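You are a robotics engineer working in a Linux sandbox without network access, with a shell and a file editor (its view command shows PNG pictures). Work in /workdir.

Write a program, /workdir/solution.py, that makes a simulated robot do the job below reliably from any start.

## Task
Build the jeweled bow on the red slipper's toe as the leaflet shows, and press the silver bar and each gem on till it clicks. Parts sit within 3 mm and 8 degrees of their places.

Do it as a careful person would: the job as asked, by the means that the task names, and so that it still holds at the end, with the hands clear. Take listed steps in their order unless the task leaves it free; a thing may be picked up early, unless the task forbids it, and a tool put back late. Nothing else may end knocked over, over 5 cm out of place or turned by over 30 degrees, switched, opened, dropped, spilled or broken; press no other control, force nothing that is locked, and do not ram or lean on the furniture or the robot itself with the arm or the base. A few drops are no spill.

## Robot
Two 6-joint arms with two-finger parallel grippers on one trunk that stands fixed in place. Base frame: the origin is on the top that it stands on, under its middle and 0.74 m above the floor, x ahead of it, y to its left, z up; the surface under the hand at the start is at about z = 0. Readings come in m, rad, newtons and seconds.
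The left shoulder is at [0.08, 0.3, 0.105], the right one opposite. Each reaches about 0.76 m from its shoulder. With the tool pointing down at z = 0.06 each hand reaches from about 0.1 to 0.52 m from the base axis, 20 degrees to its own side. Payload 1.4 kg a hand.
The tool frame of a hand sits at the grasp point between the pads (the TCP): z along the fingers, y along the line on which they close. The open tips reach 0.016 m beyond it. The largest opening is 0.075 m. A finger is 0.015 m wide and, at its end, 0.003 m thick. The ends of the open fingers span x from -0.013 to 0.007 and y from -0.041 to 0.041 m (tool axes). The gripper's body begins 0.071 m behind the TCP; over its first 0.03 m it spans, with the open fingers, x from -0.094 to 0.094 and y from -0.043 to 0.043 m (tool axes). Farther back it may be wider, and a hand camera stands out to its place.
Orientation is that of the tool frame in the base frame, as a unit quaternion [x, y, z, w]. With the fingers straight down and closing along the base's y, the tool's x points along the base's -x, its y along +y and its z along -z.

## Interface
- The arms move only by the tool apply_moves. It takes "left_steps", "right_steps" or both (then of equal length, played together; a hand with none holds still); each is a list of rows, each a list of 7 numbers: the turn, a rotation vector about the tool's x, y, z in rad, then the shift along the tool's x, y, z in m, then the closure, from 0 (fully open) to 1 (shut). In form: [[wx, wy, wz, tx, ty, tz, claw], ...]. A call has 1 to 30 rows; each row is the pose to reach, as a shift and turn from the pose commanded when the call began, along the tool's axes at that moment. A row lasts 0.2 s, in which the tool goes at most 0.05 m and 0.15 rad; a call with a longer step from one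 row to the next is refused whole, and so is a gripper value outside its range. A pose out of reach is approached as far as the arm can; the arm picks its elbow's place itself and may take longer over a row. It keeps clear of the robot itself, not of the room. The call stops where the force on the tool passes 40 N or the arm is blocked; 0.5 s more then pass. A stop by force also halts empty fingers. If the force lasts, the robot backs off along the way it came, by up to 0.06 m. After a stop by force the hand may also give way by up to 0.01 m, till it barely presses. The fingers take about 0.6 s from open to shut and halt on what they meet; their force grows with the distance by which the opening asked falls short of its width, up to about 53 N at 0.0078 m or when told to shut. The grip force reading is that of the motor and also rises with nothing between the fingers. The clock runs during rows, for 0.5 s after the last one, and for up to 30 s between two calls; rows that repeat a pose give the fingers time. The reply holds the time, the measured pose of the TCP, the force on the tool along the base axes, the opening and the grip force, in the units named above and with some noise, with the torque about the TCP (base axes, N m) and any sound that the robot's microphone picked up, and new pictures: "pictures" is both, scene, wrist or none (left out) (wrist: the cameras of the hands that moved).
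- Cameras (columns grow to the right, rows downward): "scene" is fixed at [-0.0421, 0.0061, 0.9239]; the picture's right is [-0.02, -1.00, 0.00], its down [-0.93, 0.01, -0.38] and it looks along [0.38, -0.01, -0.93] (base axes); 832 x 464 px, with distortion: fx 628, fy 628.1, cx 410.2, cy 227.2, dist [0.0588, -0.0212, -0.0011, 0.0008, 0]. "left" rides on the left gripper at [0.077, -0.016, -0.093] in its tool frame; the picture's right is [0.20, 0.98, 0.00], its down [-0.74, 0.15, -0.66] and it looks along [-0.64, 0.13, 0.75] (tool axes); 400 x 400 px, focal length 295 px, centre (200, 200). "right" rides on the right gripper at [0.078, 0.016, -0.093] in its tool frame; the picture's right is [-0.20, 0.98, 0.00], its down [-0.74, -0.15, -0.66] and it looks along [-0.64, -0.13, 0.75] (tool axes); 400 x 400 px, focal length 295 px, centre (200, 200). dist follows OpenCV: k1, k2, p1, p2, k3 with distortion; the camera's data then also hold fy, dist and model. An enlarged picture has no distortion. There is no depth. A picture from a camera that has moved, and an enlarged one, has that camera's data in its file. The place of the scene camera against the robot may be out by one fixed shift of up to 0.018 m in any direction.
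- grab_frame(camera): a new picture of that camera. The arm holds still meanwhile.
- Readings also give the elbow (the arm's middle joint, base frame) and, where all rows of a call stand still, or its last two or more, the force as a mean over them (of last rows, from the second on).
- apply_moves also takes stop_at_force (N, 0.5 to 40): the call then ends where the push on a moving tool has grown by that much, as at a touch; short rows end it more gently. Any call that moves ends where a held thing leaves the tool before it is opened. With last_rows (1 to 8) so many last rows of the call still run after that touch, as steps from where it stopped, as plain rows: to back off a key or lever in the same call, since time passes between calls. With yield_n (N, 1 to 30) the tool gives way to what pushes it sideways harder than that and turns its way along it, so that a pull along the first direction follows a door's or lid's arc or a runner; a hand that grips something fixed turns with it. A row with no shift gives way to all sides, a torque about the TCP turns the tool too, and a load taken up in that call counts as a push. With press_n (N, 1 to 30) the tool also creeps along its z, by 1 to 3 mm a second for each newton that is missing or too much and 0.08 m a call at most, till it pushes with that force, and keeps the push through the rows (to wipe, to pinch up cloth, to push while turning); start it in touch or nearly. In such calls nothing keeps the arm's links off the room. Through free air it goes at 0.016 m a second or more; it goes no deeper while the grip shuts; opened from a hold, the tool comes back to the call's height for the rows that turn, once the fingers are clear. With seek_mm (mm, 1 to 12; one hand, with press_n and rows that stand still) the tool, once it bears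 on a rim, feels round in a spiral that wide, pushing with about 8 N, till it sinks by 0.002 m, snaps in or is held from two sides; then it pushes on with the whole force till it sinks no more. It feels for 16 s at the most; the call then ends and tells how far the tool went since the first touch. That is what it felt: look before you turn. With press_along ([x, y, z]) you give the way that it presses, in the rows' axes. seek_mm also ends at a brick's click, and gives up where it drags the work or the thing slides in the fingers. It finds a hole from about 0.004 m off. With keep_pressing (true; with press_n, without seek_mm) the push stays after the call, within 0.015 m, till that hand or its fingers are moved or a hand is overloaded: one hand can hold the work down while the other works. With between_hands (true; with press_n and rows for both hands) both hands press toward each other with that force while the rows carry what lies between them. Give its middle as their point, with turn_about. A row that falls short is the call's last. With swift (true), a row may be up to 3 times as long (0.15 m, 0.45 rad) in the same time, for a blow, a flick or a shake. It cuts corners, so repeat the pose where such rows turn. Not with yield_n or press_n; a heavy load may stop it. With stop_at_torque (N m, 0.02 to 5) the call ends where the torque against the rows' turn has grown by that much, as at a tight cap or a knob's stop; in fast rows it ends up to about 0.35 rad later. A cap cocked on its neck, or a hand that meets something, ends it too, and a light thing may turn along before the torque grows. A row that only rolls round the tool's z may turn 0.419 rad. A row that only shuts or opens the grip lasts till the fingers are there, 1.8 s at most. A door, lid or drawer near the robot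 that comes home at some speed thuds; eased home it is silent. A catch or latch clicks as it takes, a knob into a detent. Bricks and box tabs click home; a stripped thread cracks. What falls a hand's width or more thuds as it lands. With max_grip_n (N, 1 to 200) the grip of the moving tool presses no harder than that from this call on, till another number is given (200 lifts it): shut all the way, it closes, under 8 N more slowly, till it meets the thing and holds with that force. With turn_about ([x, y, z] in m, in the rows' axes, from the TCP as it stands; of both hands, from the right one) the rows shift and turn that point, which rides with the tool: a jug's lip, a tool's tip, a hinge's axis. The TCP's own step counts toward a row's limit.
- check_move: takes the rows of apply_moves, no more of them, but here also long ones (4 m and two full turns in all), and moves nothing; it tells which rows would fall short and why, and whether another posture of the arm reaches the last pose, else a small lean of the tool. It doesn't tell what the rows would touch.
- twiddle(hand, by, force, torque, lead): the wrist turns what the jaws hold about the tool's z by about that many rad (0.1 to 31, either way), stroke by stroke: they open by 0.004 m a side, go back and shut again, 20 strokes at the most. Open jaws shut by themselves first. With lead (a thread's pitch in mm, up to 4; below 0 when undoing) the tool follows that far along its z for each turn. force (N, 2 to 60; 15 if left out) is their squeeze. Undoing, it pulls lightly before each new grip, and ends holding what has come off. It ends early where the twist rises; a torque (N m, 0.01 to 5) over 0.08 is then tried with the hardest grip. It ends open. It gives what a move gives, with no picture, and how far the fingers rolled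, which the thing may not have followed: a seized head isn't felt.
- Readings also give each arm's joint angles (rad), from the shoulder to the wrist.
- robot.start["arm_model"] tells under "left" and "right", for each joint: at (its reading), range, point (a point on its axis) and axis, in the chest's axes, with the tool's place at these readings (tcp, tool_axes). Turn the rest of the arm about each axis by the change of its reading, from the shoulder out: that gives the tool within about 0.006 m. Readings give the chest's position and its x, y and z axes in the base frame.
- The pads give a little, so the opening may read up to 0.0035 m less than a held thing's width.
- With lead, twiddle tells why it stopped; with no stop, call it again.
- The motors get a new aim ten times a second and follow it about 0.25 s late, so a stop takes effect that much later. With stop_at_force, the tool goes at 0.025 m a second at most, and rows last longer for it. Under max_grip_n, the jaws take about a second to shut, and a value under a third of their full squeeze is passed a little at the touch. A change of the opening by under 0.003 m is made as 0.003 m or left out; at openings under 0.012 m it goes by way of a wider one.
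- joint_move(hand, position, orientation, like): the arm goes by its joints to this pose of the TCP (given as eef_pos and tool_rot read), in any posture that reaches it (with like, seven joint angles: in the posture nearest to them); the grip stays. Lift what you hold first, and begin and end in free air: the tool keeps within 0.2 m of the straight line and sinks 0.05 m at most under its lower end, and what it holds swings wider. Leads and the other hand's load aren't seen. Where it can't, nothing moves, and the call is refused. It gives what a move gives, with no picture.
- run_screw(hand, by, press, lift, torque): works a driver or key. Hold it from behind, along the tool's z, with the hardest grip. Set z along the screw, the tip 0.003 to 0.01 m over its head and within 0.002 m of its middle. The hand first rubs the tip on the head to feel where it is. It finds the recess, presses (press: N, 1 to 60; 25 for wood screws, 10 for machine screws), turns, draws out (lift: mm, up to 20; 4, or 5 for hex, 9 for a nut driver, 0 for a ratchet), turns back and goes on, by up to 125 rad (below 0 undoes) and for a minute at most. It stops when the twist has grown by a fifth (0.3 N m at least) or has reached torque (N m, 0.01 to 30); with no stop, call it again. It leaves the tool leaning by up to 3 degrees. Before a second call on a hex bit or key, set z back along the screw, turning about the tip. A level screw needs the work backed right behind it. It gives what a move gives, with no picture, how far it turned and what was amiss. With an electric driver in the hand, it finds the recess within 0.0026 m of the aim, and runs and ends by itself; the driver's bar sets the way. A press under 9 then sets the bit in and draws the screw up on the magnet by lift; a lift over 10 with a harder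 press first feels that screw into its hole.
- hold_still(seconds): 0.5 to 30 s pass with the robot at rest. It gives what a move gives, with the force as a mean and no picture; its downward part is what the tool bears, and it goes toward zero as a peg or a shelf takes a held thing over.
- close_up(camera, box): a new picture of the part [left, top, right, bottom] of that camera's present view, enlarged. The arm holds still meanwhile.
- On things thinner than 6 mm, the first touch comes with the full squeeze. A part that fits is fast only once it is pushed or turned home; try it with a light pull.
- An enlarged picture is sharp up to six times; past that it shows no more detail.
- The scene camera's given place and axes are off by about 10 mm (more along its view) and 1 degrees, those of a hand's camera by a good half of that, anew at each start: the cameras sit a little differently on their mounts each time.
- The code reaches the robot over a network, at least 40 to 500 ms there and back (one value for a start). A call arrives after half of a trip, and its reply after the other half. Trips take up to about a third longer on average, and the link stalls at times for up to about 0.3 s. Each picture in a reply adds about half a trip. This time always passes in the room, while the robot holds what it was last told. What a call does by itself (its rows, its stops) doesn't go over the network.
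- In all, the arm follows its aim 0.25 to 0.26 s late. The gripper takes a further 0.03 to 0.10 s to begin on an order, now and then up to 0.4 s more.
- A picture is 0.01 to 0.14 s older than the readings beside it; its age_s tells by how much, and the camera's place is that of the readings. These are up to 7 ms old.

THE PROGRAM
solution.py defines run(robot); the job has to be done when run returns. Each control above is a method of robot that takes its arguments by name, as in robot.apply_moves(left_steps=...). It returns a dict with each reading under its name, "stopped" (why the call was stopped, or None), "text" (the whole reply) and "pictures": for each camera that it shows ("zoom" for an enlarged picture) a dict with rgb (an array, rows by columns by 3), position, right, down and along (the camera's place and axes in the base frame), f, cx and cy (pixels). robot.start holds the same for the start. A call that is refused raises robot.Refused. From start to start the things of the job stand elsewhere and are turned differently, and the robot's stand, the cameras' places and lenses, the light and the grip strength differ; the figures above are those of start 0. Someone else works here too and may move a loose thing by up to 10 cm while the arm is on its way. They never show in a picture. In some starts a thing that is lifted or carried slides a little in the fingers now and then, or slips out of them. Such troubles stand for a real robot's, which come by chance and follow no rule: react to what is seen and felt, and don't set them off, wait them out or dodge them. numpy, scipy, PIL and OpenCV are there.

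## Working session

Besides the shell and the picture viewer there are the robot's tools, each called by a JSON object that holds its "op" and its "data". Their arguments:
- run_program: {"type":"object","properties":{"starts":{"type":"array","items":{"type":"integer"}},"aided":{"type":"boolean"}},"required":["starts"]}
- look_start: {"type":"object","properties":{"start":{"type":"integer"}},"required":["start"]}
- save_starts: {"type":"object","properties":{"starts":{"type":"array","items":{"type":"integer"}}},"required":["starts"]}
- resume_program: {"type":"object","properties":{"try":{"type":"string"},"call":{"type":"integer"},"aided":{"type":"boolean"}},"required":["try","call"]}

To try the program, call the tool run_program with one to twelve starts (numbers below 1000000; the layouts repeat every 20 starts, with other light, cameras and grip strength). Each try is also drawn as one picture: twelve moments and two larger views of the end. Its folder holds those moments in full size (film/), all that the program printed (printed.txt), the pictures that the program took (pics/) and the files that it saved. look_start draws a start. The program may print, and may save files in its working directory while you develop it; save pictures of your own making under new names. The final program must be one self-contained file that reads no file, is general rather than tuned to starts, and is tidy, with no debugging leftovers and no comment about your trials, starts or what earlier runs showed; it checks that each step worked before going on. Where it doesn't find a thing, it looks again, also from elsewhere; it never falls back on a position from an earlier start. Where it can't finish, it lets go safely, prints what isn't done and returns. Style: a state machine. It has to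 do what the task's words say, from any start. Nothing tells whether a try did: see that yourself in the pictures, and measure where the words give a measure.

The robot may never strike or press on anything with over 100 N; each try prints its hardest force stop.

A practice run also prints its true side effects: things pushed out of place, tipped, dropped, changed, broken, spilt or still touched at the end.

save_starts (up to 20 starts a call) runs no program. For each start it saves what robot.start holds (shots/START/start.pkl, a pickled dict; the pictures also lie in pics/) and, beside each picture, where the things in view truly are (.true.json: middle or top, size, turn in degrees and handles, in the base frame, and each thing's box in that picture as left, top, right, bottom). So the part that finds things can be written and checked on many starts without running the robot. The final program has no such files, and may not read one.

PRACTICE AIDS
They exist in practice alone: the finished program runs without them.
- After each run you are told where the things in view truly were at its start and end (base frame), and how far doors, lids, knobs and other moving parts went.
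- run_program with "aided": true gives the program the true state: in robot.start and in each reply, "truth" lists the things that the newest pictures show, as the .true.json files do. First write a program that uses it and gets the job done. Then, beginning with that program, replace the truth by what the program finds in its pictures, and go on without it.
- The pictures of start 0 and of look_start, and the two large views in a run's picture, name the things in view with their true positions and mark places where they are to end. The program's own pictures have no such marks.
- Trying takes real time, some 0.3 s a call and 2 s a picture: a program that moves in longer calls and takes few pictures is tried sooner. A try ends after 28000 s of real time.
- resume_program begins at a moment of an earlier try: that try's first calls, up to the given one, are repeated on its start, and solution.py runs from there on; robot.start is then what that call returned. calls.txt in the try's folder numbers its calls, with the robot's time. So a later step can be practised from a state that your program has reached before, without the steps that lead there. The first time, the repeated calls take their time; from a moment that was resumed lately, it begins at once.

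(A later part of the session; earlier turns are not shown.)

```bash
cd /workdir && cat src/g_arm.py
```

```text
# ---------------------------------------------------------------- one arm

def edge_points(shape, spacing):
    """Points along a shape's edges."""
    points = [np.linspace(a, b, int(np.linalg.norm(b - a) / spacing) + 2) for a, b in shape.ends]
    points = np.vstack(points)
    return points[np.unique(np.round(points / (0.7 * spacing)), axis=0, return_index=True)[1]]


def finger_points():
    """Points that fill the outline of the finger on the side of +y."""
    cuts = np.array([(16, -5.6, 5.4, 0, 2.8), (2.3, -17.7, 5.5, 0, 5.2), (-11.2, -29.4, 5.5, 0.8, 7.6),
                     (-45, -59.7, 7.2, 2.8, 20), (-53, -94, 9, 2.8, 25)])
    points = []
    for z in (16, 14, 12, 10, 8, 6, 1, -5, -12, -22, -34, -45, -53):
        a, b, inner, outer = (np.interp(-z, -cuts[:, 0], c) for c in cuts.T[1:])
        points.append(grid(np.linspace(a, b, 4 if z > 8 else 6), [inner, outer], [z]))
    return np.vstack(points) * MM


FINGER_POINTS = finger_points()
FINGER_MARGIN = np.interp(FINGER_POINTS[:, 2], [-0.02, 0.004], [0.003, 0])
PALM_POINTS = grid(np.linspace(-92, 8, 6), np.linspace(-40, 40, 4), [-60, -95]) * MM
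OPENING = 0.075
TIP = 0.016
HOVER = 0.03

# What makes the true tool differ from the readings: the stand (6), the joints' zeros (6), their
# sag under the hand's weight (6) and their play (6), the tool's seat (6), and a rest (6) that
# holds only near one posture.
ERROR_MEAN = np.r_[np.zeros(12), 0, 0.02, 0.02, 0.2, 0.05, 0, np.array([2.7, 0.6, 0.2, 0.5, 1, 1.1]) * MM,
                   np.zeros(12)]
ERROR_SIZE = np.r_[0.015, 0.015, 0.025, 0.015, 0.015, 0.006, [0.025] * 6, 1e-6, 0.04, 0.04, 0.1, 0.1, 0.05,
                   np.array([1.2, 0.6, 0.6, 0.8, 1, 1]) * MM, [0.006] * 3, [0.0015] * 3,
                   [0.002] * 3, [0.0005] * 3]
DEAD_BAND = np.array([6, 12, 14, 12, 8, 10]) * MM
SHIVER = np.array([15, 21, 21, 24, 24, 21]) * MM
STIFFNESS = np.array([80, 80, 80, 10, 10, 10])
TOUCH = 3.5


class Arm:
    """Moves one hand by true poses in the board's frame; it learns its own errors from its camera."""

    def __init__(self, robot, side, world):
        self.robot, self.side, self.world = robot, side, world
        self.chain = Chain(robot.start, side)
        self.unlearn()
        self.slack = np.zeros(6)
        self.read(robot.start)
        self.aim, self.opening = self.reading, OPENING
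        self.posture = self.q
        self.mount = inv(self.reading) @ View(robot.start["pictures"][side]).pose
        self.white = np.ones(3)
        self.held = self.grip = self.other = self.sound = None
        self.ready = False
        inward = unit((self.foot() - self.pose()[:3, 3]) * [1, 1, 0])
        self.rest = self.raised(shifted(self.pose(), 0.09 * inward), 0.19)[0]

    # ----- readings and the true pose

    def read(self, reply):
        get = lambda key: reply[f"{self.side}_{key}"]
        self.reading = frame(Rotation.from_quat(get("tool_rot")).as_matrix(), get("eef_pos"))
        self.q = self.chain.inverse(self.reading)
        self.width, self.force = get("width"), np.array(get("wrist_force"))

    def clicked(self):
        """Whether the last sound was that of a part going home."""
        return self.sound in ("snap", "click")

    def stand(self):
        about = frame(None, self.chain.base)
        return self.world.base @ about @ step(self.errors[:6]) @ inv(about)

    def foot(self):
        return carry(self.stand(), self.chain.base)

    def sag(self, q):
        return -self.chain.jacobian(q, carry(self.chain.forward(q), [-0.04, 0, -0.13]))[5]

    def bend(self, q):
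        e = self.errors
        return e[6:12] + e[12:18] * self.sag(q) - e[18:24] * self.slack

    def seat(self):
        return step(self.errors[24:30] + self.errors[30:])

    def pose(self, q=None):
        q = self.q if q is None else q
        return self.stand() @ self.chain.forward(q + self.bend(q)) @ self.seat()

    def camera(self):
        return self.pose() @ self.mount

    def joints(self, T):
        """The readings at which the tool truly is at T; for a stack of poses, roughly."""
        true = self.chain.inverse(inv(self.stand()) @ T @ inv(self.seat()))
        q = true - self.bend(self.q)
        return true - self.bend(q) if q.ndim == 1 and np.isfinite(q).all() else q

    def room(self, q, spare=0.3):
        """How far the nearest joint is from its stop, with some to spare at the elbow; negative out of reach."""
        room = np.minimum(q - self.chain.range[:, 0], self.chain.range[:, 1] - q)
        room[..., 2] -= spare
        return np.nan_to_num(room.min(-1), nan=-1.0)

    def sensitivity(self):
        """How the errors move the camera, in its own axes."""
        flange = self.chain.forward(self.q) @ self.mount
        J = np.kron(np.eye(2), flange[:3, :3].T) @ self.chain.jacobian(self.q, flange[:3, 3])
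        tool = adjoint(inv(self.mount))
        stand = adjoint(inv(flange) @ frame(None, self.chain.base))
        return np.hstack([stand, J, J * self.sag(self.q), -J * self.slack, tool, tool])

    def unlearn(self):
        self.errors, self.doubt = ERROR_MEAN.copy(), np.diag(ERROR_SIZE ** 2)
        self.doubt[[3, 4], [3, 4]] += self.world.doubt ** 2

    def forget(self):
        """Lets the part of the errors fade that holds only near the last posture."""
        keep = np.r_[np.ones(30), np.full(6, np.exp(-np.abs(self.q - self.posture).sum() / 0.8 - 0.05))]
        self.errors *= keep
        self.doubt = self.doubt * np.outer(keep, keep) + np.diag((1 - keep ** 2) * ERROR_SIZE ** 2)
        self.posture = self.q

    def learn(self, camera, information):
        """Takes in a measured pose of the camera."""
        H = self.sensitivity()
        floor = np.diag(np.r_[[0.001] * 3, [0.0002] * 3] ** 2)
        S = H @ self.doubt @ H.T + floor
        gain = self.doubt @ H.T @ np.linalg.solve(np.eye(6) + information @ S, information)
        before = self.errors
        for _ in range(2):
            self.errors = before + gain @ (unstep(inv(self.camera()) @ camera) + H @ (self.errors - before))
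        self.doubt = self.doubt - gain @ H @ self.doubt
        self.doubt = (self.doubt + self.doubt.T) / 2

    # ----- the arm's own bulk

    def balls(self, q, T, opening, without=()):
        """Balls that fill the hand at T, what it holds, the wrist and the forearm."""
        finger = FINGER_POINTS + [0, opening / 2, 0]
        lens = carry(self.mount, [0, 0, -0.012])
        groups = [(finger, FINGER_MARGIN), (finger * [1, -1, 1], FINGER_MARGIN), (PALM_POINTS, 0.006), ([lens], 0.022),
                  (np.linspace(lens, [-0.02, 0, -0.125], 5), 0.01), ([[-0.044, 0, -0.13]], 0.04)]
        if self.held and self.held not in without:
            groups.append((carry(self.grip, edge_points(self.held.shape, 0.006)), 0))
        groups = [(carry(T, X), r) for X, r in groups]
        axis, point = self.chain.axes(q)
        wrist = carry(self.chain.forward(q), self.chain.wrist)
        links = np.vstack([wrist + 0.06 * axis[4], np.linspace(point[3], point[2], 6)])
        groups.append((carry(T @ inv(self.chain.forward(q)), links), 0.042))
        return np.vstack([X for X, _ in groups]), np.concatenate([np.broadcast_to(r, len(X)) for X, r in groups])

    def trunk(self, q):
        """Balls that fill the foot and the upper arm."""
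        point = self.chain.axes(q)[1]
        return carry(self.stand(), np.vstack([np.linspace(self.chain.base * [1, 1, 0], point[1], 4),
                                              np.linspace(point[1], point[2], 8)]))

    def clearance(self, path, opening=None, without=()):
        """How near the arm comes to anything in each of these postures, with the other one at rest."""
        opening = self.width if opening is None else opening
        sets = [self.balls(q, self.pose(q), opening, without) for q in path]
        X, radius = np.array([s[0] for s in sets]), sets[0][1]
        gaps = self.world.clearance(X, radius, without)
        other, size = self.other.balls(self.other.rest, self.other.pose(self.other.rest), OPENING)
        post = carry(self.world.base, np.linspace([0, 0, 0], [-0.06, 0, 0.4], 8))
        fixed = np.vstack([other[::7], other[-15:], self.other.trunk(self.other.rest), post])
        for k, q in enumerate(path):
            own = np.linalg.norm(X[k, :-6, None] - self.trunk(q), axis=2).min(1) - radius[:-6] - 0.043
            near = np.linalg.norm(X[k, :, None] - fixed, axis=2).min(1) - radius - 0.06
            gaps[k] = min(gaps[k], own.min(), near.min())
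        return gaps

    # ----- moving

    def play(self, path, opening=None, **options):
        """Sends postures as rows. Returns the last reply."""
        self.opening = self.opening if opening is None else opening
        claw = float(np.clip(1 - self.opening / OPENING, 0, 1))
        for first in range(0, len(path), 30):
            some, before = path[first:first + 30], self.q
            poses = [self.chain.forward(q) for q in some]
            rows = [[*map(float, unstep(inv(self.aim) @ T)), claw] for T in poses]
            wanted = {k: v for k, v in options.items() if k != "pictures" or first + 30 >= len(path)}
            reply = self.robot.apply_moves(**{f"{self.side}_steps": rows}, **wanted)
            self.read(reply)
            self.sound = [self.sound, *re.findall("snap|click|pop", str(reply.get("heard")))][-1]
            self.aim = self.reading if reply["stopped"] else poses[-1]
            for q, band in [(q, DEAD_BAND) for q in some if not reply["stopped"]] + [(self.q, 0)]:
                moved = np.clip(before, q - band, q + band) - before
                self.slack = np.clip(self.slack + moved * (np.abs(moved) > 0.0015) / 0.002, -1, 1)
                before = before + moved
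            if reply["stopped"]:
                break
        return reply

    def sweep(self, corners, pace=1.0):
        """Rows through these postures, easing in and out at each."""
        path = []
        for a, b in zip(corners, corners[1:]):
            poses = [self.chain.forward(q) for q in np.linspace(a, b, 4)]
            length, turn = np.sum([apart(A, B) for A, B in zip(poses, poses[1:])], 0)
            rows = int(max(length / 0.028, turn / 0.085, np.abs(b - a).max() / 0.085) / pace) + 2
            path += [a + (b - a) * (1 - np.cos(np.pi * k / rows)) / 2 for k in range(1, rows + 1)]
        return path

    def aimed(self):
        return self.chain.inverse(self.aim)

    def raised(self, T, height):
        """A posture above T, leaning outward as far as the wrist needs."""
        T = lifted(T, max(height - T[2, 3], 0))
        across = np.cross(unit((T[:3, 3] - self.foot()) * [1, 1, 0]), UP)
        q = self.joints(np.array([frame(rot(across * a) @ T[:3, :3], T[:3, 3]) for a in np.arange(0, 1, 0.08)]))
        good = np.flatnonzero(self.room(q) > 0.03)
        return [q[good[0]]] if len(good) else []

    def route(self, goal, opening):
        """Postures on a way to the goal that keeps clear of everything; at worst the hand goes to
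        its place of rest and rolls there."""
        start, ends = self.q, (self.pose(), self.pose(goal))
        need = min(0.014, 0.8 * self.clearance([start, goal], opening).min() - 0.0006)
        ways = [[]]
        outward = [(T[:3, 3] - self.foot()) * [1, 1, 0] for T in ends]
        handy = [shifted(T, max(0.75 * np.linalg.norm(d), 0.23) * unit(d) - d) for T, d in zip(ends, outward)]
        for height in (0.09, 0.125, 0.16, 0.2):
            up, over = (self.raised(T, height) for T in ends)
            back, near = (self.raised(T, height) for T in handy)
            ways += [up, over, up + over, back + over, up + near, back + near, up + back + near + over]
        home = [np.r_[self.rest[:5], q[5]] for q in (start, goal)]
        ways += [self.raised(ends[0], height) + home + self.raised(ends[1], height) for height in (0.125, 0.2)]
        best = None
        for way in ways:
            corners = [start] + way + [goal]
            gap = 1.0
            for a, b in zip(corners, corners[1:]):
                steps = int(max(apart(self.chain.forward(a), self.chain.forward(b))[0] / 0.02,
                                np.abs(b - a).max() / 0.15)) + 3
                gap = min(gap, self.clearance(np.linspace(a, b, steps), opening).min())
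                if best and gap < best[0]:
                    break
            if best is None or gap > best[0]:
                best = gap, corners
            if gap >= need:
                break
        if best[0] < min(need, 0.003):
            raise Trouble(f"the {self.side} arm has no free way")
        return best[1]

    def reach(self, T):
        q = self.joints(T)
        if self.room(q, 0.1) < 0:
            raise Trouble(f"the {self.side} arm cannot reach there")
        return q

    def allowed(self, T):
        """Whether the robot lets the hand go straight to T without meeting its own body."""
        row = [*map(float, unstep(inv(self.aim) @ self.chain.forward(self.reach(T)))), 0.5]
        return "body" not in self.robot.check_move(**{f"{self.side}_steps": [row]})["text"]

    def go(self, path, opening=None, **options):
        reply = self.play(list(path), opening, **options)
        if reply["stopped"]:
            raise Trouble(f"the {self.side} arm was stopped: {reply['stopped']}")
        return reply

    def travel(self, T, opening=None, **options):
        goal = self.reach(T)
        corners = self.route(goal, max(self.width, opening or 0))
        return self.go(self.sweep([self.aimed()] + corners[1:]) + [goal], opening, **options)

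    def park(self):
        if np.abs(self.q - self.rest).max() > 0.15:
            self.travel(self.pose(self.rest))

    def straight(self, T, pace, hold):
        """Postures on the straight line to T, at about `pace` metres a row."""
        A, B = self.aim, self.chain.forward(self.reach(T))
        length, turn = apart(A, B)
        rows = int(max(length / pace, turn / 0.04)) + 1
        shares = (1 - np.cos(np.pi * np.minimum(np.arange(1, rows + hold + 1) / rows, 1))) / 2
        path = self.chain.inverse(np.array([between(A, B, s) for s in shares]))
        if not np.isfinite(path).all():
            raise Trouble(f"the {self.side} arm cannot reach there")
        return self.within(path)

    def within(self, path):
        return np.clip(path, self.chain.range[:, 0] + 0.004, self.chain.range[:, 1] - 0.004)

    def line(self, T, pace=0.008, opening=None, **options):
        return self.go(self.straight(T, pace, 1), opening, **options)

    def withdraw(self):
        """Backs away from what is near: straight up, unless another way is freer."""
        T, best = self.pose(), (-np.inf, None)
        for way in unit([UP, -T[:3, 2]] + [(*c, h) for h in (1.5, 0.5) for c in COMPASS[::4]]):
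            path = self.joints(np.array([shifted(T, way * HOVER * s) for s in (0.15, 0.35, 0.65, 1)]))
            if self.room(path, 0.15).min() > 0:
                merit = np.minimum(self.clearance(path), 0.002).mean() + 0.002 * way[2]
                best = max(best, (merit, shifted(T, way * HOVER)), key=lambda item: item[0])
        if best[1] is not None:
            self.line(best[1], 0.005)

    def get_clear(self):
        if self.clearance([self.q])[0] < 0.008:
            self.withdraw()

    def shivering(self, path, fade=9):
        """Adds a shiver that dies away, which frees the joints from their friction and centres
        their play. It is signed so as to move the fingertips least."""
        shivers = grid(*[(1, -1)] * 6) * SHIVER
        J = self.chain.jacobian(self.q, carry(self.reading, [0, 0, TIP]))[3:]
        shiver = shivers[np.linalg.norm(shivers @ J.T, axis=1).argmin()]
        left = np.arange(len(path))[::-1]
        return self.within(path + np.outer((-1.0) ** left * np.minimum(left / fade, 1), shiver))

    def settle(self, T, pace=0.005, touching=False, **options):
        """Goes straight to T and comes to rest there exactly."""
        self.slack = np.zeros(6)
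        reply = self.go(self.shivering(self.straight(T, pace, 9)), **options)
        self.slack = np.zeros(6)
        if not touching:
            miss = apart(self.aim, self.reading)[0] ** 2
            self.aim = between(self.aim, self.reading, miss / (miss + 0.0012 ** 2))
        return reply

    def set_fingers(self, opening):
        return self.go([self.aimed()] * 2, opening)

    def bearing(self, q, X, force):
        """The posture to aim at so that the tool's point X, resting at q, pushes with that force."""
        J = self.chain.jacobian(q, carry(self.chain.forward(q), X))[3:]
        return q + J.T @ (force @ self.stand()[:3, :3]) / STIFFNESS

    def feel(self, T, X):
        """Rubs once in a small circle about the pose T while the tool's point X bears down lightly."""
        circle = [(0.0007 * np.cos(a), 0.0007 * np.sin(a), 0) for a in np.linspace(0, 2 * np.pi, 9)]
        path = [self.bearing(self.reach(shifted(T, d)), X, -TOUCH * min(k / 3, 1) * UP) for k, d in enumerate(circle, 1)]
        self.go(self.shivering(path + path[-1:] * 2, 3))
        self.slack = np.zeros(6)

    def press(self, X, way, pushes):
        """Pushes with the tool's point X, harder step by step, till there is a click; then eases off."""
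        touch = self.q
        for force in pushes:
            if self.clicked():
                break
            a, b = self.aimed(), self.bearing(self.q, X, force * way)
            if self.play(list(self.shivering([a + (b - a) * min(k / 4, 1) for k in range(1, 8)])))["stopped"]:
                break
        eased = self.joints(lifted(self.pose(touch), -0.002)) if self.clicked() else touch
        self.go(self.sweep([self.aimed(), eased], 0.7))

    # ----- seeing

    def view_of(self, picture):
        view = View(picture)
        view.set_white(self.white)
        return view

    def hand(self):
        """The hand and what it holds, in the camera's frame."""
        parts = hand_parts(self.width) + ([(self.held.shape, self.grip)] if self.held else [])
        return [(shape, inv(self.mount) @ T) for shape, T in parts]

    def around(self, without=()):
        """All that the camera should see, in its frame."""
        T = inv(self.camera())
        return [(shape, T @ P) for shape, P in self.world.scene(without)] + self.hand()

    def close_up(self, view, X, margin=1.25):
        """An enlarged picture of these points of the camera's frame."""
        uv = np.clip(view.project(X), 0, view.size)
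        side = int(np.clip(margin * np.ptp(uv, axis=0).max(), 67, view.size.min()))
        corner = np.clip((uv.min(0) + uv.max(0) - side) / 2, 0, view.size - side).astype(int)
        box = [int(v) for v in (*corner, *(corner + side))]
        return self.view_of(self.robot.close_up(camera=self.side, box=box)["pictures"]["zoom"])

    def find_fingers(self):
        """Measures where the camera truly sits, from the fingers at two openings."""
        prior = spread(0.6, 6)
        for k, opening in enumerate((OPENING, 0.025)):
            picture = self.play([self.aimed()] * 4, opening, pictures="wrist")["pictures"][self.side]
            view = View(picture)
            if k == 0:
                self.mount = inv(self.reading) @ view.pose
            fit = measure([view], inv(self.mount), prior, hand_parts(self.width))
            if fit.share < 0.5:
                raise Trouble(f"the {self.side} camera does not show its fingers")
            self.mount = inv(fit.T)
            prior = np.linalg.cholesky(np.linalg.inv(np.linalg.inv(prior @ prior.T) + fit.information / 2))

    def look(self, reply=None, without=()):
        """Takes a picture and corrects the arm's errors by the board's and slipper's outlines."""
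        reply = reply or self.robot.grab_frame(camera=self.side)
        view = self.view_of(reply["pictures"][self.side])
        self.forget()
        camera, H = self.camera(), self.sensitivity()
        prior = adjoint(camera) @ np.linalg.cholesky(H @ self.doubt @ H.T)
        fit = follow_board(view, inv(camera), 1.3 * prior, self.world.scene(without), self.hand())
        view.located = fit.share > (0.6 if self.ready else 0.7) and fit.points >= 30
        if view.located:
            back, self.white = adjoint(inv(fit.T)), view.white
            self.learn(inv(fit.T), back.T @ fit.information @ back)
        return view
```

```bash
cd /workdir && cat src/h_see.py
```

```text
# ---------------------------------------------------------------- measuring the parts

def colouring(view, paint):
    """For each pixel, how strongly it has the paint's colour: plainly from 1 on."""
    r, g, b = np.moveaxis(view.features(1.0)[..., :3], 2, 0)
    return {"red": (r - np.maximum(g, b)) / 0.33, "green": (g - np.maximum(r, b)) / 0.14,
            "blue": (b - np.maximum(r, g)) / 0.12, "gold": (g - b) / 0.27 * (np.abs(r - g - 0.11) < 0.11)}[paint]


def cover(view, scene, grow):
    """The pixels that these things, in the camera's frame, cover when grown by some metres."""
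    mask = np.zeros(view.rgb.shape[:2], np.uint8)
    for shape, T in scene:
        for corners in shape.corners:
            C = carry(T, corners)
            pairs = (C[:, None] + np.linspace(0, 1, 9)[:, None, None, None] * (C - C[:, None])).reshape(-1, 3)
            C = C if C[:, 2].min() > 0.02 else pairs[pairs[:, 2] > 0.02]
            if len(C):
                uv = view.project(C)[:, None] + COMPASS[::4] * (view.f * grow / C[:, 2, None, None])
                hull = cv2.convexHull(np.clip(uv, -2e4, 2e4).reshape(-1, 2).astype(np.int32))
                cv2.fillConvexPoly(mask, hull, 1)
    return mask > 0


def strangers(view, T, world, paint, without=(), grow=0.003):
    """The pixels of a colour that no known thing explains; the board's frame is at T."""
    explained = cover(view, {"red": [(SLIPPER, T @ world.plate)], "blue": [(POST, T @ world.base)]}.get(paint, []), grow)
    for thing in sorted(world.things, key=lambda t: t.seated):
        if thing.T is not None and thing not in without:
            if thing.kind.paint == paint:
                explained |= cover(view, [(thing.shape, T @ thing.T)], grow)
            elif thing.seated:
                explained &= ~cover(view, [(thing.shape, T @ thing.T)], 0)
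    drawings = [(LEAFLET, T @ world.leaflet @ flat(0.014, y, 0.02)) for y in (-0.2, 0, 0.2)]
    return (colouring(view, paint) > 1) & ~explained & ~cover(view, drawings, 0)


def patches(mask):
    count, labels = cv2.connectedComponents(cv2.morphologyEx(mask.astype(np.uint8), cv2.MORPH_OPEN,
                                                             np.ones((2, 2), np.uint8)))
    found = np.argwhere(labels)
    order = labels[tuple(found.T)]
    return [found[order == k, ::-1].astype(float) for k in range(1, count)]


def spot(view, T, world, kind, without=(), anywhere=False, hand=()):
    """Poses in which things of a kind seem to lie, but for the known ones; the likeliest first. Unless
    they may be anywhere, the slipper is passed over."""
    if kind is BAR:
        return spot_bar(view, T, world, without, hand)
    ground, stack = ([(shape, T @ P) for shape, P in scene] for scene in (world.fixed(), world.stack()))
    found = []
    for uv in patches(strangers(view, T, world, kind.paint, without)):
        ray = view.rays(uv.mean(0))
        low, high = (cast(scene, ray[None])[0][0] for scene in (ground, stack))
        down = -(ray @ T[:3, 2])
        if np.isfinite(low) and down > 0.05:
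            depth = min(low, high) - 0.006 / down
            X = carry(inv(T), ray * depth)
            size = len(uv) * (depth / view.f) ** 2 / kind.area
            ahead, aside, _ = carry(inv(world.leaflet), X)
            within = abs(X[0]) < 0.32 and abs(X[1]) < 0.5 and (ahead < 0.002 or abs(aside) > 0.23)
            if (0.25 if kind.gem else 0.13) < size < 3 and within and (anywhere or low < high):
                found.append((abs(np.log(size)) + (high < low), frame(None, X - kind.shape.middle)))
    return [P for _, P in sorted(found, key=lambda item: item[0])]


def spot_bar(view, T, world, without, hand):
    """Level poses in which the bar fits what is colourless but not plain; the likeliest first."""
    xs, ys, near = (np.arange(-r, r + MM, 2 * MM) for r in (0.26, 0.44, 0.06))
    spots = grid(xs, ys, [0.02]).reshape(len(xs), len(ys), 3)
    X = carry(T, spots)
    uv = view.project(X)
    known = cover(view, [(shape, T @ P) for shape, P in world.scene(without)[2:]] + list(hand), 0.004)
    clear = view.holds(uv, 2) & (X[..., 2] > 0.05) & (X[..., 2] < view.f * 2 * MM) & (sample(np.float32(known), uv) == 0)
    features = sample(view.features(0.7), uv)
    plain = cv2.medianBlur(np.uint8(np.clip(features[..., 3] - 4, 0, 2.8) * 90), 31) / 90 + 4
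    edges = np.hypot(*np.gradient(features[..., 3])) / 0.08 + np.abs(features[..., 3] - plain) / 0.5
    sign = np.float32(np.minimum(edges, 1) * (np.ptp(features[..., :3], axis=2) < 0.1) * clear)
    yaws, scores = np.arange(0, 180, 5) * DEG, []
    for yaw in yaws:
        gap = BAR.shape.distance(grid(near, near, [0.0048]) @ rot(UP * yaw)).reshape(len(near), -1)
        inside, around = gap < 0.001, (gap > 0.004) & (gap < 0.01)
        scores.append(cv2.filter2D(sign, -1, inside / inside.sum() - around / around.sum()))
    score, yaw, found = np.max(scores, 0), yaws[np.argmax(scores, 0)], []
    while len(found) < 3 and score.max() > 0.3:
        best = np.unravel_index(score.argmax(), score.shape)
        found.append(frame(rot(UP * yaw[best]), spots[best] - UP * 0.004))
        score[np.linalg.norm(spots - spots[best], axis=2) < 0.04] = 0
    return found


class Blot:
    """The colour of a flat part in a picture, in which the board's frame is at T. Each pixel votes for or
    against the part being there, and less so where glare or something else may hide it."""

    def __init__(self, view, T, world, thing, hand):
        self.view, self.T, self.shape = view, T, thing.shape
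        X, own, self.size = carry(T, thing.middle()), np.zeros(view.rgb.shape[:2], np.uint8), 300
        for uv in patches(strangers(view, T, world, thing.kind.paint, [thing], 0.0015) & ~cover(view, hand, 0)):
            if np.linalg.norm(uv - view.project(X), axis=1).min() < 0.06 * view.f / X[2]:
                own[tuple(uv[:, ::-1].astype(int).T)] = 1
                self.size = max(self.size, len(uv))
        votes = np.clip((colouring(view, thing.kind.paint) - 0.6) / 0.4, -1, 1)
        votes = np.where(votes > 0, votes * cv2.dilate(own, np.ones((3, 3))), votes * (view.rgb.max(2) < 250))
        votes *= np.where(cover(view, [(shape, T @ P) for shape, P in world.stack()], 0) & (votes < 0), 0.6, 1)
        votes = np.float32(votes * ~cover(view, hand, 0.001))
        self.votes = {n: cv2.resize(votes, None, fx=1 / n, fy=1 / n, interpolation=cv2.INTER_AREA) for n in (1, 2, 4)}

    def count(self, poses, coarse):
        """The votes that the part gathers in each pose."""
        C, votes = self.T @ poses, self.votes[coarse]
        pieces = [self.view.project(X @ C[:, :3, :3].transpose(0, 2, 1) + C[:, None, :3, 3]) for X in self.shape.corners]
        pieces = [np.int32(np.clip((uv + 0.5) / coarse - 0.5, -999, 999) * 16) for uv in pieces]
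        counts = []
        for outlines in zip(*pieces):
            mask = np.zeros_like(votes)
            for uv in outlines:
                cv2.fillConvexPoly(mask, cv2.convexHull(uv), 1, shift=4)
            counts.append(np.sum(mask * votes))
        return np.array(counts) * coarse ** 2


def match(blots, poses, coarse=1):
    """How well a flat part covers its colour in each pose: about 1 at best."""
    return np.sum([blot.count(poses, coarse) for blot in blots], 0) / sum(blot.size for blot in blots)


def part_pose(thing, blots):
    """The pose, at any tilt, in which a flat part covers its colour best in these pictures, and how well.
    It is found by many climbs from random poses."""
    rng, middle = np.random.default_rng(0), thing.shape.middle
    toward = unit(inv(blots[-1].T)[:3, 3] - thing.middle())
    R = Rotation.from_quat(rng.standard_normal((4000, 4))).as_matrix()
    X = thing.middle() + rng.normal(0, 0.008, (4000, 3)) + np.outer(rng.normal(0, 0.015, 4000), toward)
    R[:200], X[0] = thing.T[:3, :3], thing.middle()
    score = match(blots, frames(R, X - R @ middle), 4)
    for climbers, trials, coarse, strides in ((100, 15, 4, (16, 14, 12, 10, 8, 6)), (12, 40, 2, (8, 6, 5, 4, 3, 3)),
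                                              (1, 80, 1, (4, 3, 2, 2, 1, 1, 0.5))):
        best = np.argsort(-score)[:climbers]
        R, X = R[best], X[best]
        for stride in strides:
            x = rng.normal(0, stride, (climbers, trials, 7)) * np.linspace(0, 1, trials)[:, None]
            R = rot(x[..., :3].reshape(-1, 3) * DEG) @ np.repeat(R, trials, 0)
            X = (X[:, None] + (0.4 * x[..., 3:6] + x[..., 6:] * toward) * MM).reshape(-1, 3)
            score = match(blots, frames(R, X - R @ middle), coarse)
            best = score.reshape(climbers, trials).argmax(1) + trials * np.arange(climbers)
            R, X, score = R[best], X[best], score[best]
    R = R[0] if R[0, 2, 2] > 0 else R[0] * [1, -1, -1]
    return frame(R, X[0] - R @ middle), score[0]


class Sight:
    """A gem's patch `uv` in a picture, in which the board's frame is at T: how far it reaches in each
    direction, and points on the edges between its facets with their normals."""

    def __init__(self, view, T, uv, scale):
        self.view, self.T, self.scale, self.reach = view, T, scale, (uv @ COMPASS.T).max(0)
        inside = cv2.fillConvexPoly(np.zeros(view.rgb.shape[:2], np.uint8), cv2.convexHull(uv.astype(np.int32)), 1)
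        inside = cv2.distanceTransform(inside, cv2.DIST_L2, 3) > 0.6 * scale
        dy, dx = np.gradient(view.features(0.16 * scale)[..., 3])
        grain = np.median(np.hypot(dx, dy)[inside]) + 1e-5
        edges = cv2.Canny(*(np.int16(np.clip(20 * d / grain, -2e4, 2e4)) for d in (dx, dy)), 80, 140, L2gradient=True)
        rows, columns = np.nonzero((edges > 0) & inside)
        some = np.random.default_rng(0).permutation(len(rows))[:120]
        self.points = np.c_[columns, rows][some].astype(float)
        self.normals = unit(np.c_[dx[rows, columns], dy[rows, columns]][some])

    def outline_misses(self, shape, middle, turns):
        """For each turn of the shape about its middle: the shift in mm that fits it best to the patch,
        and how far off it is then. Facets that are seen aslant lose their colour."""
        corners_of = np.abs(shape.planes[:, :3] @ shape.points.T + shape.planes[:, 3:]) < 1e-6
        shown = (unit(inv(self.T)[:3, 3] - middle) @ turns @ shape.planes[:, :3].T > 0.28) @ corners_of
        uv = self.view.project(carry(self.T, middle + (shape.points - shape.middle) @ turns.transpose(0, 2, 1)))
        misses = (self.reach - (uv @ COMPASS.T - 1e3 * ~shown[..., None]).max(1)) / self.scale
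        free = np.c_[COMPASS, np.ones(len(COMPASS))]
        shifts = misses @ np.linalg.pinv(free).T
        return shifts[:, :2], np.log1p(((misses - shifts @ free.T) / 0.35) ** 2).mean(1)

    def facet_misses(self, shape, middle, turns, shifts):
        """For each turn and shift, the share of the edges in the picture that the shape lacks."""
        ends = self.view.project(carry(self.T, middle + np.einsum("tij,eaj->teai", turns, shape.ends - shape.middle)))
        facing = np.einsum("ti,efi->tef", unit(inv(self.T)[:3, 3] - middle) @ turns, shape.faces).min(2) > 0
        run = (ends[:, :, 1] - ends[:, :, 0]) / self.scale
        along, half = unit(run), np.linalg.norm(run, axis=2)[..., None] / 2
        centre, points = ends.mean(2) / self.scale + shifts[:, None], self.points.T / self.scale
        aside, beyond = (np.abs(d @ points - np.sum(d * centre, 2)[..., None]) for d in (along[..., ::-1] * [1, -1], along))
        gaps = aside ** 2 + np.maximum(beyond - half, 0) ** 2 + (1.2 * along @ self.normals.T) ** 2
        gaps = np.where(facing[..., None], gaps, 9).min(1)
        return np.sum(gaps / (gaps + 0.35 ** 2), 1) / (len(self.points) + 10)


def gem_sight(view, T, world, gem):
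    """The sight of a gem that lies near its supposed place, or None."""
    X = carry(T, gem.middle())
    scale = MM * view.f / X[2]
    mask = strangers(view, T, world, gem.kind.paint, [gem], grow=0.001).astype(np.uint8)
    disc = lambda mm: cv2.getStructuringElement(cv2.MORPH_ELLIPSE, (2 * int(mm * scale / 2) + 1,) * 2)
    mask = cv2.morphologyEx(cv2.morphologyEx(mask, cv2.MORPH_OPEN, disc(0.5)), cv2.MORPH_CLOSE, disc(3))
    area = gem.kind.area * (scale / MM) ** 2
    found = [uv for uv in patches(mask) if 0.5 < len(uv) / area < 1.9 and view.holds(uv, 2).all()]
    if found:
        return Sight(view, T, min(found, key=lambda uv: np.linalg.norm(uv.mean(0) - view.project(X))), scale)


def gem_turns(kind):
    """Ways in which a gem may be turned, their tilts in degrees, and how unlikely each is to last."""
    period, facets = 360 / kind.turns, np.arange(0, 90, 10) if kind is RED_GEM else [0, 15]
    angles = [grid([0], [0, 180], np.arange(0, period, 2.5)), grid(np.arange(0, 360, 3), [90], [period / 2 % 45])]
    angles += [grid(np.linspace(0, 360, int(44 * np.sin(t * DEG)) + 1, endpoint=False), [t], facets)
               for t in np.arange(7.5, 180, 7.5)]
    unlikely = 0.1 * np.repeat(np.arange(len(angles)) > 1, [len(a) for a in angles])
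    angles = np.vstack(angles)
    return Rotation.from_euler("ZYZ", angles, degrees=True).as_matrix(), angles[:, 1], unlikely


def gem_pose(world, gem, sights):
    """The pose that fits the sights of a gem best, how badly (about 0.3 for a good fit), and by how much
    it leads any other tilt."""
    shape, middle, scene = gem.shape, gem.middle(), world.scene([gem])
    turns, tilts, cost = gem_turns(gem.kind)
    for _ in range(2):
        shifts, misses = zip(*(sight.outline_misses(shape, middle, turns) for sight in sights))
        rough = cost + 0.6 * np.mean(misses, 0)
        keep = np.concatenate([np.flatnonzero(tilts == t)[np.argsort(rough[tilts == t])[:12 if t % 90 else 30]]
                               for t in np.unique(tilts)])
        turns, tilts, cost, shifts = turns[keep], tilts[keep], cost[keep], np.array(shifts)[:, keep]
        total = rough[keep] + np.mean([s.facet_misses(shape, middle, turns, d) for s, d in zip(sights, shifts)], 0)
        best = total.argmin()
        X = middle + (shape.points - shape.middle) @ turns[best].T
        foot = X[X[:, 2] < X[:, 2].min() + 0.0012].mean(0)
        rows, pulls = [0.2 * UP], [0.2 * (world.floor(foot, middle[2] + 0.012, scene)[0] - X[:, 2].min())]
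        for sight, shift in zip(sights, shifts[:, best]):
            X = carry(sight.T, middle)
            rows += list(np.c_[np.eye(2), -X[:2] / X[2]] @ sight.T[:3, :3])
            pulls += list(shift * MM)
        middle = middle + np.linalg.lstsq(np.array(rows), np.array(pulls), rcond=None)[0]
    lead = total[np.abs(tilts - tilts[best]) > 25].min() - total[best]
    return frame(turns[best], middle - turns[best] @ shape.middle), total[best], lead


def rest_on_floor(world, gem):
    """Sets a gem that lies flat on one of its faces exactly on the floor; tells whether it does."""
    X = carry(gem.T, gem.shape.points)
    floor = world.floor(X[X[:, 2] < X[:, 2].min() + 0.0012], X[:, 2].max(), world.scene([gem]))
    gap = X[:, 2].min() - floor.max()
    level = abs(wrap(tilt_of(gem.T), np.pi / 2)) < 2 * DEG and abs(gap) < 0.0022
    if level or -0.003 < gap < 0:
        gem.T = shifted(gem.T, -UP * gap)
    return level


def about(point, turn, shift, axes=np.eye(4)):
    """A prior whose turns are about `point` and whose directions are those of `axes`, both given
    in the frame of the thing."""
    return adjoint(frame(axes[:3, :3], point)) @ spread(turn, shift)


def framed(arm, view, thing):
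    """An enlarged picture of a thing."""
    T = inv(arm.mount) @ arm.grip if thing is arm.held else inv(arm.camera()) @ thing.T
    return arm.close_up(view, carry(T, thing.shape.points), 2.2 if thing.kind.gem else 1.25)


def see_thing(arm, near, thing, turn, shift):
    """Measures a thing that lies about where it is thought to; the errors allowed are along the
    board's axes. Returns the fit, in the board's frame."""
    camera = arm.camera()
    prior = about(thing.shape.middle, turn, shift, inv(thing.T))
    fit = measure([near], inv(camera) @ thing.T, prior, [(thing.shape, np.eye(4))], arm.around([thing]))
    fit.T = camera @ fit.T
    return fit


def hunt_bar(arm, view, bar):
    """The pose, level or tilted, in which the bar's outline matches the picture best."""
    fits, middle = [], frame(None, bar.shape.middle)
    for T in [bar.T] + spot_bar(view, inv(arm.camera()), arm.world, [bar], arm.hand()):
        for tilt in np.array([(0, 0, 0), (22, 0, 0), (-22, 0, 0), (0, 22, 0), (0, -22, 0)]) * DEG:
            bar.T = T @ middle @ frame(rot(tilt), UP * 0.01 * tilt.any()) @ inv(middle)
            fits.append(see_thing(arm, view, bar, (9, 9, 7), 6))
            if fits[-1].merit > 0.8:
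                return fits[-1].T
    return max(fits, key=lambda fit: fit.merit).T


def hunt_part(arm, view, thing):
    """The pose in which a coloured flat part matches this picture and those before, unless it has moved."""
    T = inv(arm.camera())
    spots = spot(view, T, arm.world, thing.kind, [thing], True)
    if spots and not (thing.sights and thing.plain):
        thing.T = shifted(thing.T, carry(spots[0], thing.shape.middle) - thing.middle())
    thing.sights = thing.sights[-2:] + [Blot(view, T, arm.world, thing, arm.hand())]
    pose, score = part_pose(thing, thing.sights)
    if score < 0.7 and len(thing.sights) > 1:
        alone = part_pose(thing, thing.sights[-1:])
        if alone[1] > score + 0.25:
            pose, thing.sights = alone[0], thing.sights[-1:]
    return pose


def see_part(arm, view, thing):
    """Measures a loose flat part wherever it lies in the picture; tells whether it was found."""
    near, before = framed(arm, view, thing), thing.T
    if thing.level:
        fit = see_thing(arm, near, thing, (0.1, 0.1, 2), (2, 2, 0.1))
        if fit.merit > 0.6:
            thing.T, thing.plain = fit.T, True
            thing.level = arm.world.support(thing)[1]
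            return True
    thing.T = (hunt_bar if thing.kind is BAR else hunt_part)(arm, view, thing)
    near = near if apart(before, thing.T)[0] < 0.008 else framed(arm, view, thing)
    fits = [Fit(thing.T), see_thing(arm, near, thing, 4, 2)]
    height, steady = arm.world.support(thing)
    if steady and tilt_of(fits[1].T) < 12 * DEG:
        thing.T = flat(*fits[1].T[:2, 3], height, yaw_of(fits[1].T))
        fits.append(see_thing(arm, near, thing, (0.1, 0.1, 2), (3, 3, 0.1)))
    merits = [fit.merit for fit in fits]
    if thing.kind is not BAR:
        merits = match(thing.sights, np.array([fit.T for fit in fits])) - 0.15
    best = np.argmax(merits + np.array([0, 0.05, 0.1][:len(fits)]))
    thing.T, thing.level, thing.plain = fits[best].T, best == 2 and fits[2].merit > 0.45, merits[best] > 0.6
    return merits[best] > 0.45


def hidden(arm, thing):
    """The share of a thing that other things hide from the hand's camera."""
    X = carry(thing.T, thing.shape.points)
    X = carry(inv(arm.camera()), X[X[:, 2] > X[:, 2].min() + 0.002])
    return (cast(arm.around([thing]), unit(X))[0] < np.linalg.norm(X, axis=1) - 0.002).mean()


def line_of_sight(T, X):
    """Points that look like X to a camera in which the board's frame is at T, a little above and below X."""
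    ray = X - inv(T)[:3, 3]
    return X + np.outer(np.linspace(-0.015, 0.015, 21), ray / ray[2])


def follow_gem(world, gem, T, X):
    """Takes a gem to X, where it seems to lie, or to where this line of sight crosses the last one.
    Tells whether it could as well lie at another height, as it may by the board's edge."""
    line = line_of_sight(T, X)
    if not gem.sights:
        gem.guess(shifted(gem.T, X - gem.middle()))
    elif cdist(line, [gem.middle()]).min() > 0.0055:
        gaps = cdist(line, line_of_sight(gem.sights[-1].T, gem.middle())).min(1)
        if gaps.min() < 0.003:
            gem.T = shifted(gem.T, line[gaps.argmin()] - gem.middle())
        else:
            gem.guess(shifted(gem.T, X - gem.middle()))
    lying = np.abs(line[:, 2] - world.floor(line) - 0.0065) < 0.002
    return np.any(np.abs(line[lying, 2] - X[2]) > 0.008)


def see_gem(arm, view, gem):
    """Measures a loose gem wherever it lies in the picture; tells whether it was found. On the insole it
    runs into its mirror image, so only its place is taken."""
    world, T = arm.world, inv(arm.camera())
    places = [carry(P, gem.shape.middle) for P in spot(view, T, world, gem.kind, [gem], True)]
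    if not places:
        return False
    doubtful = follow_gem(world, gem, T, min(places, key=lambda X: np.linalg.norm(X - gem.middle())))
    if world.in_slipper(gem):
        gem.T = flat(*(gem.middle() - gem.shape.middle))
        return True
    near, miss = framed(arm, view, gem), np.inf
    sight = None if gem.sure and hidden(arm, gem) else gem_sight(near, T, world, gem)
    if sight:
        gem.sights = gem.sights[-1:] + [sight]
        gem.T, miss, lead = gem_pose(world, gem, gem.sights)
        if miss > 0.6 and len(gem.sights) > 1:
            alone = gem_pose(world, gem, [sight])
            if alone[1] < miss - 0.15:
                gem.sights, (gem.T, miss, lead) = [sight], alone
        gem.plain = miss < 0.6 and lead > 0.15 and (len(gem.sights) > 1 or not doubtful)
    gem.level = rest_on_floor(world, gem)
    tip, sink = (0.1, 0.1) if gem.level else (3, 0.7)
    fit = see_thing(arm, near, gem, (tip, tip, 3), (1, 1, sink))
    if fit.share > 0.55:
        gem.T = fit.T
    return fit.share > 0.55 or miss < 0.8


def see_held(arm, near, turn, shift):
    """Measures how the held thing sits in the hand; the errors allowed are along the tool's axes."""
    thing, T = arm.held, inv(arm.mount) @ arm.grip
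    prior = about(carry(inv(arm.grip), [0, 0, TIP - 0.003]), turn, shift, inv(arm.grip))
    if thing.kind.turns > 4:
        prior = np.c_[prior, [0, 0, 8 * DEG, 0, 0, 0]]
    fit = measure([near], T, prior, [(thing.shape, np.eye(4))], arm.around()[:-1])
    fit.T = arm.mount @ fit.T
    return fit


def crown(world):
    """The uppermost things on the slipper that are fast to one another."""
    seated = [t for t in world.things if t.seated]
    return [t for t in seated if t.kind.clicks] or seated[-1:]


def see_stack(arm, near, top, turn, shift):
    """Measures where the slipper stands by these things on it. Returns the plate's fit."""
    world, camera = arm.world, arm.camera()
    parts = [(t.shape, inv(world.plate) @ t.T) for t in top] or [(SLIPPER, np.eye(4))]
    others = [(shape, T) for shape, T in arm.around(top) if top or shape is not SLIPPER]
    droop, edge = 7 * any(t.kind is RIBBON for t in top), frame(None, (-0.0108, 0, 0))
    T = inv(camera) @ world.plate @ edge @ step([0, -droop * DEG, 0, 0, 0, 0]) @ inv(edge)
    fit = measure([near], T, about(edge[:3, 3], (0.1, 0.1 + droop / 2, turn), (shift, shift, 0.1)), parts, others)
    plate = camera @ fit.T
    fit.T = flat(*carry(plate, UP * 0.0025)[:2], world.plate[2, 3], yaw_of(plate))
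    return fit
```

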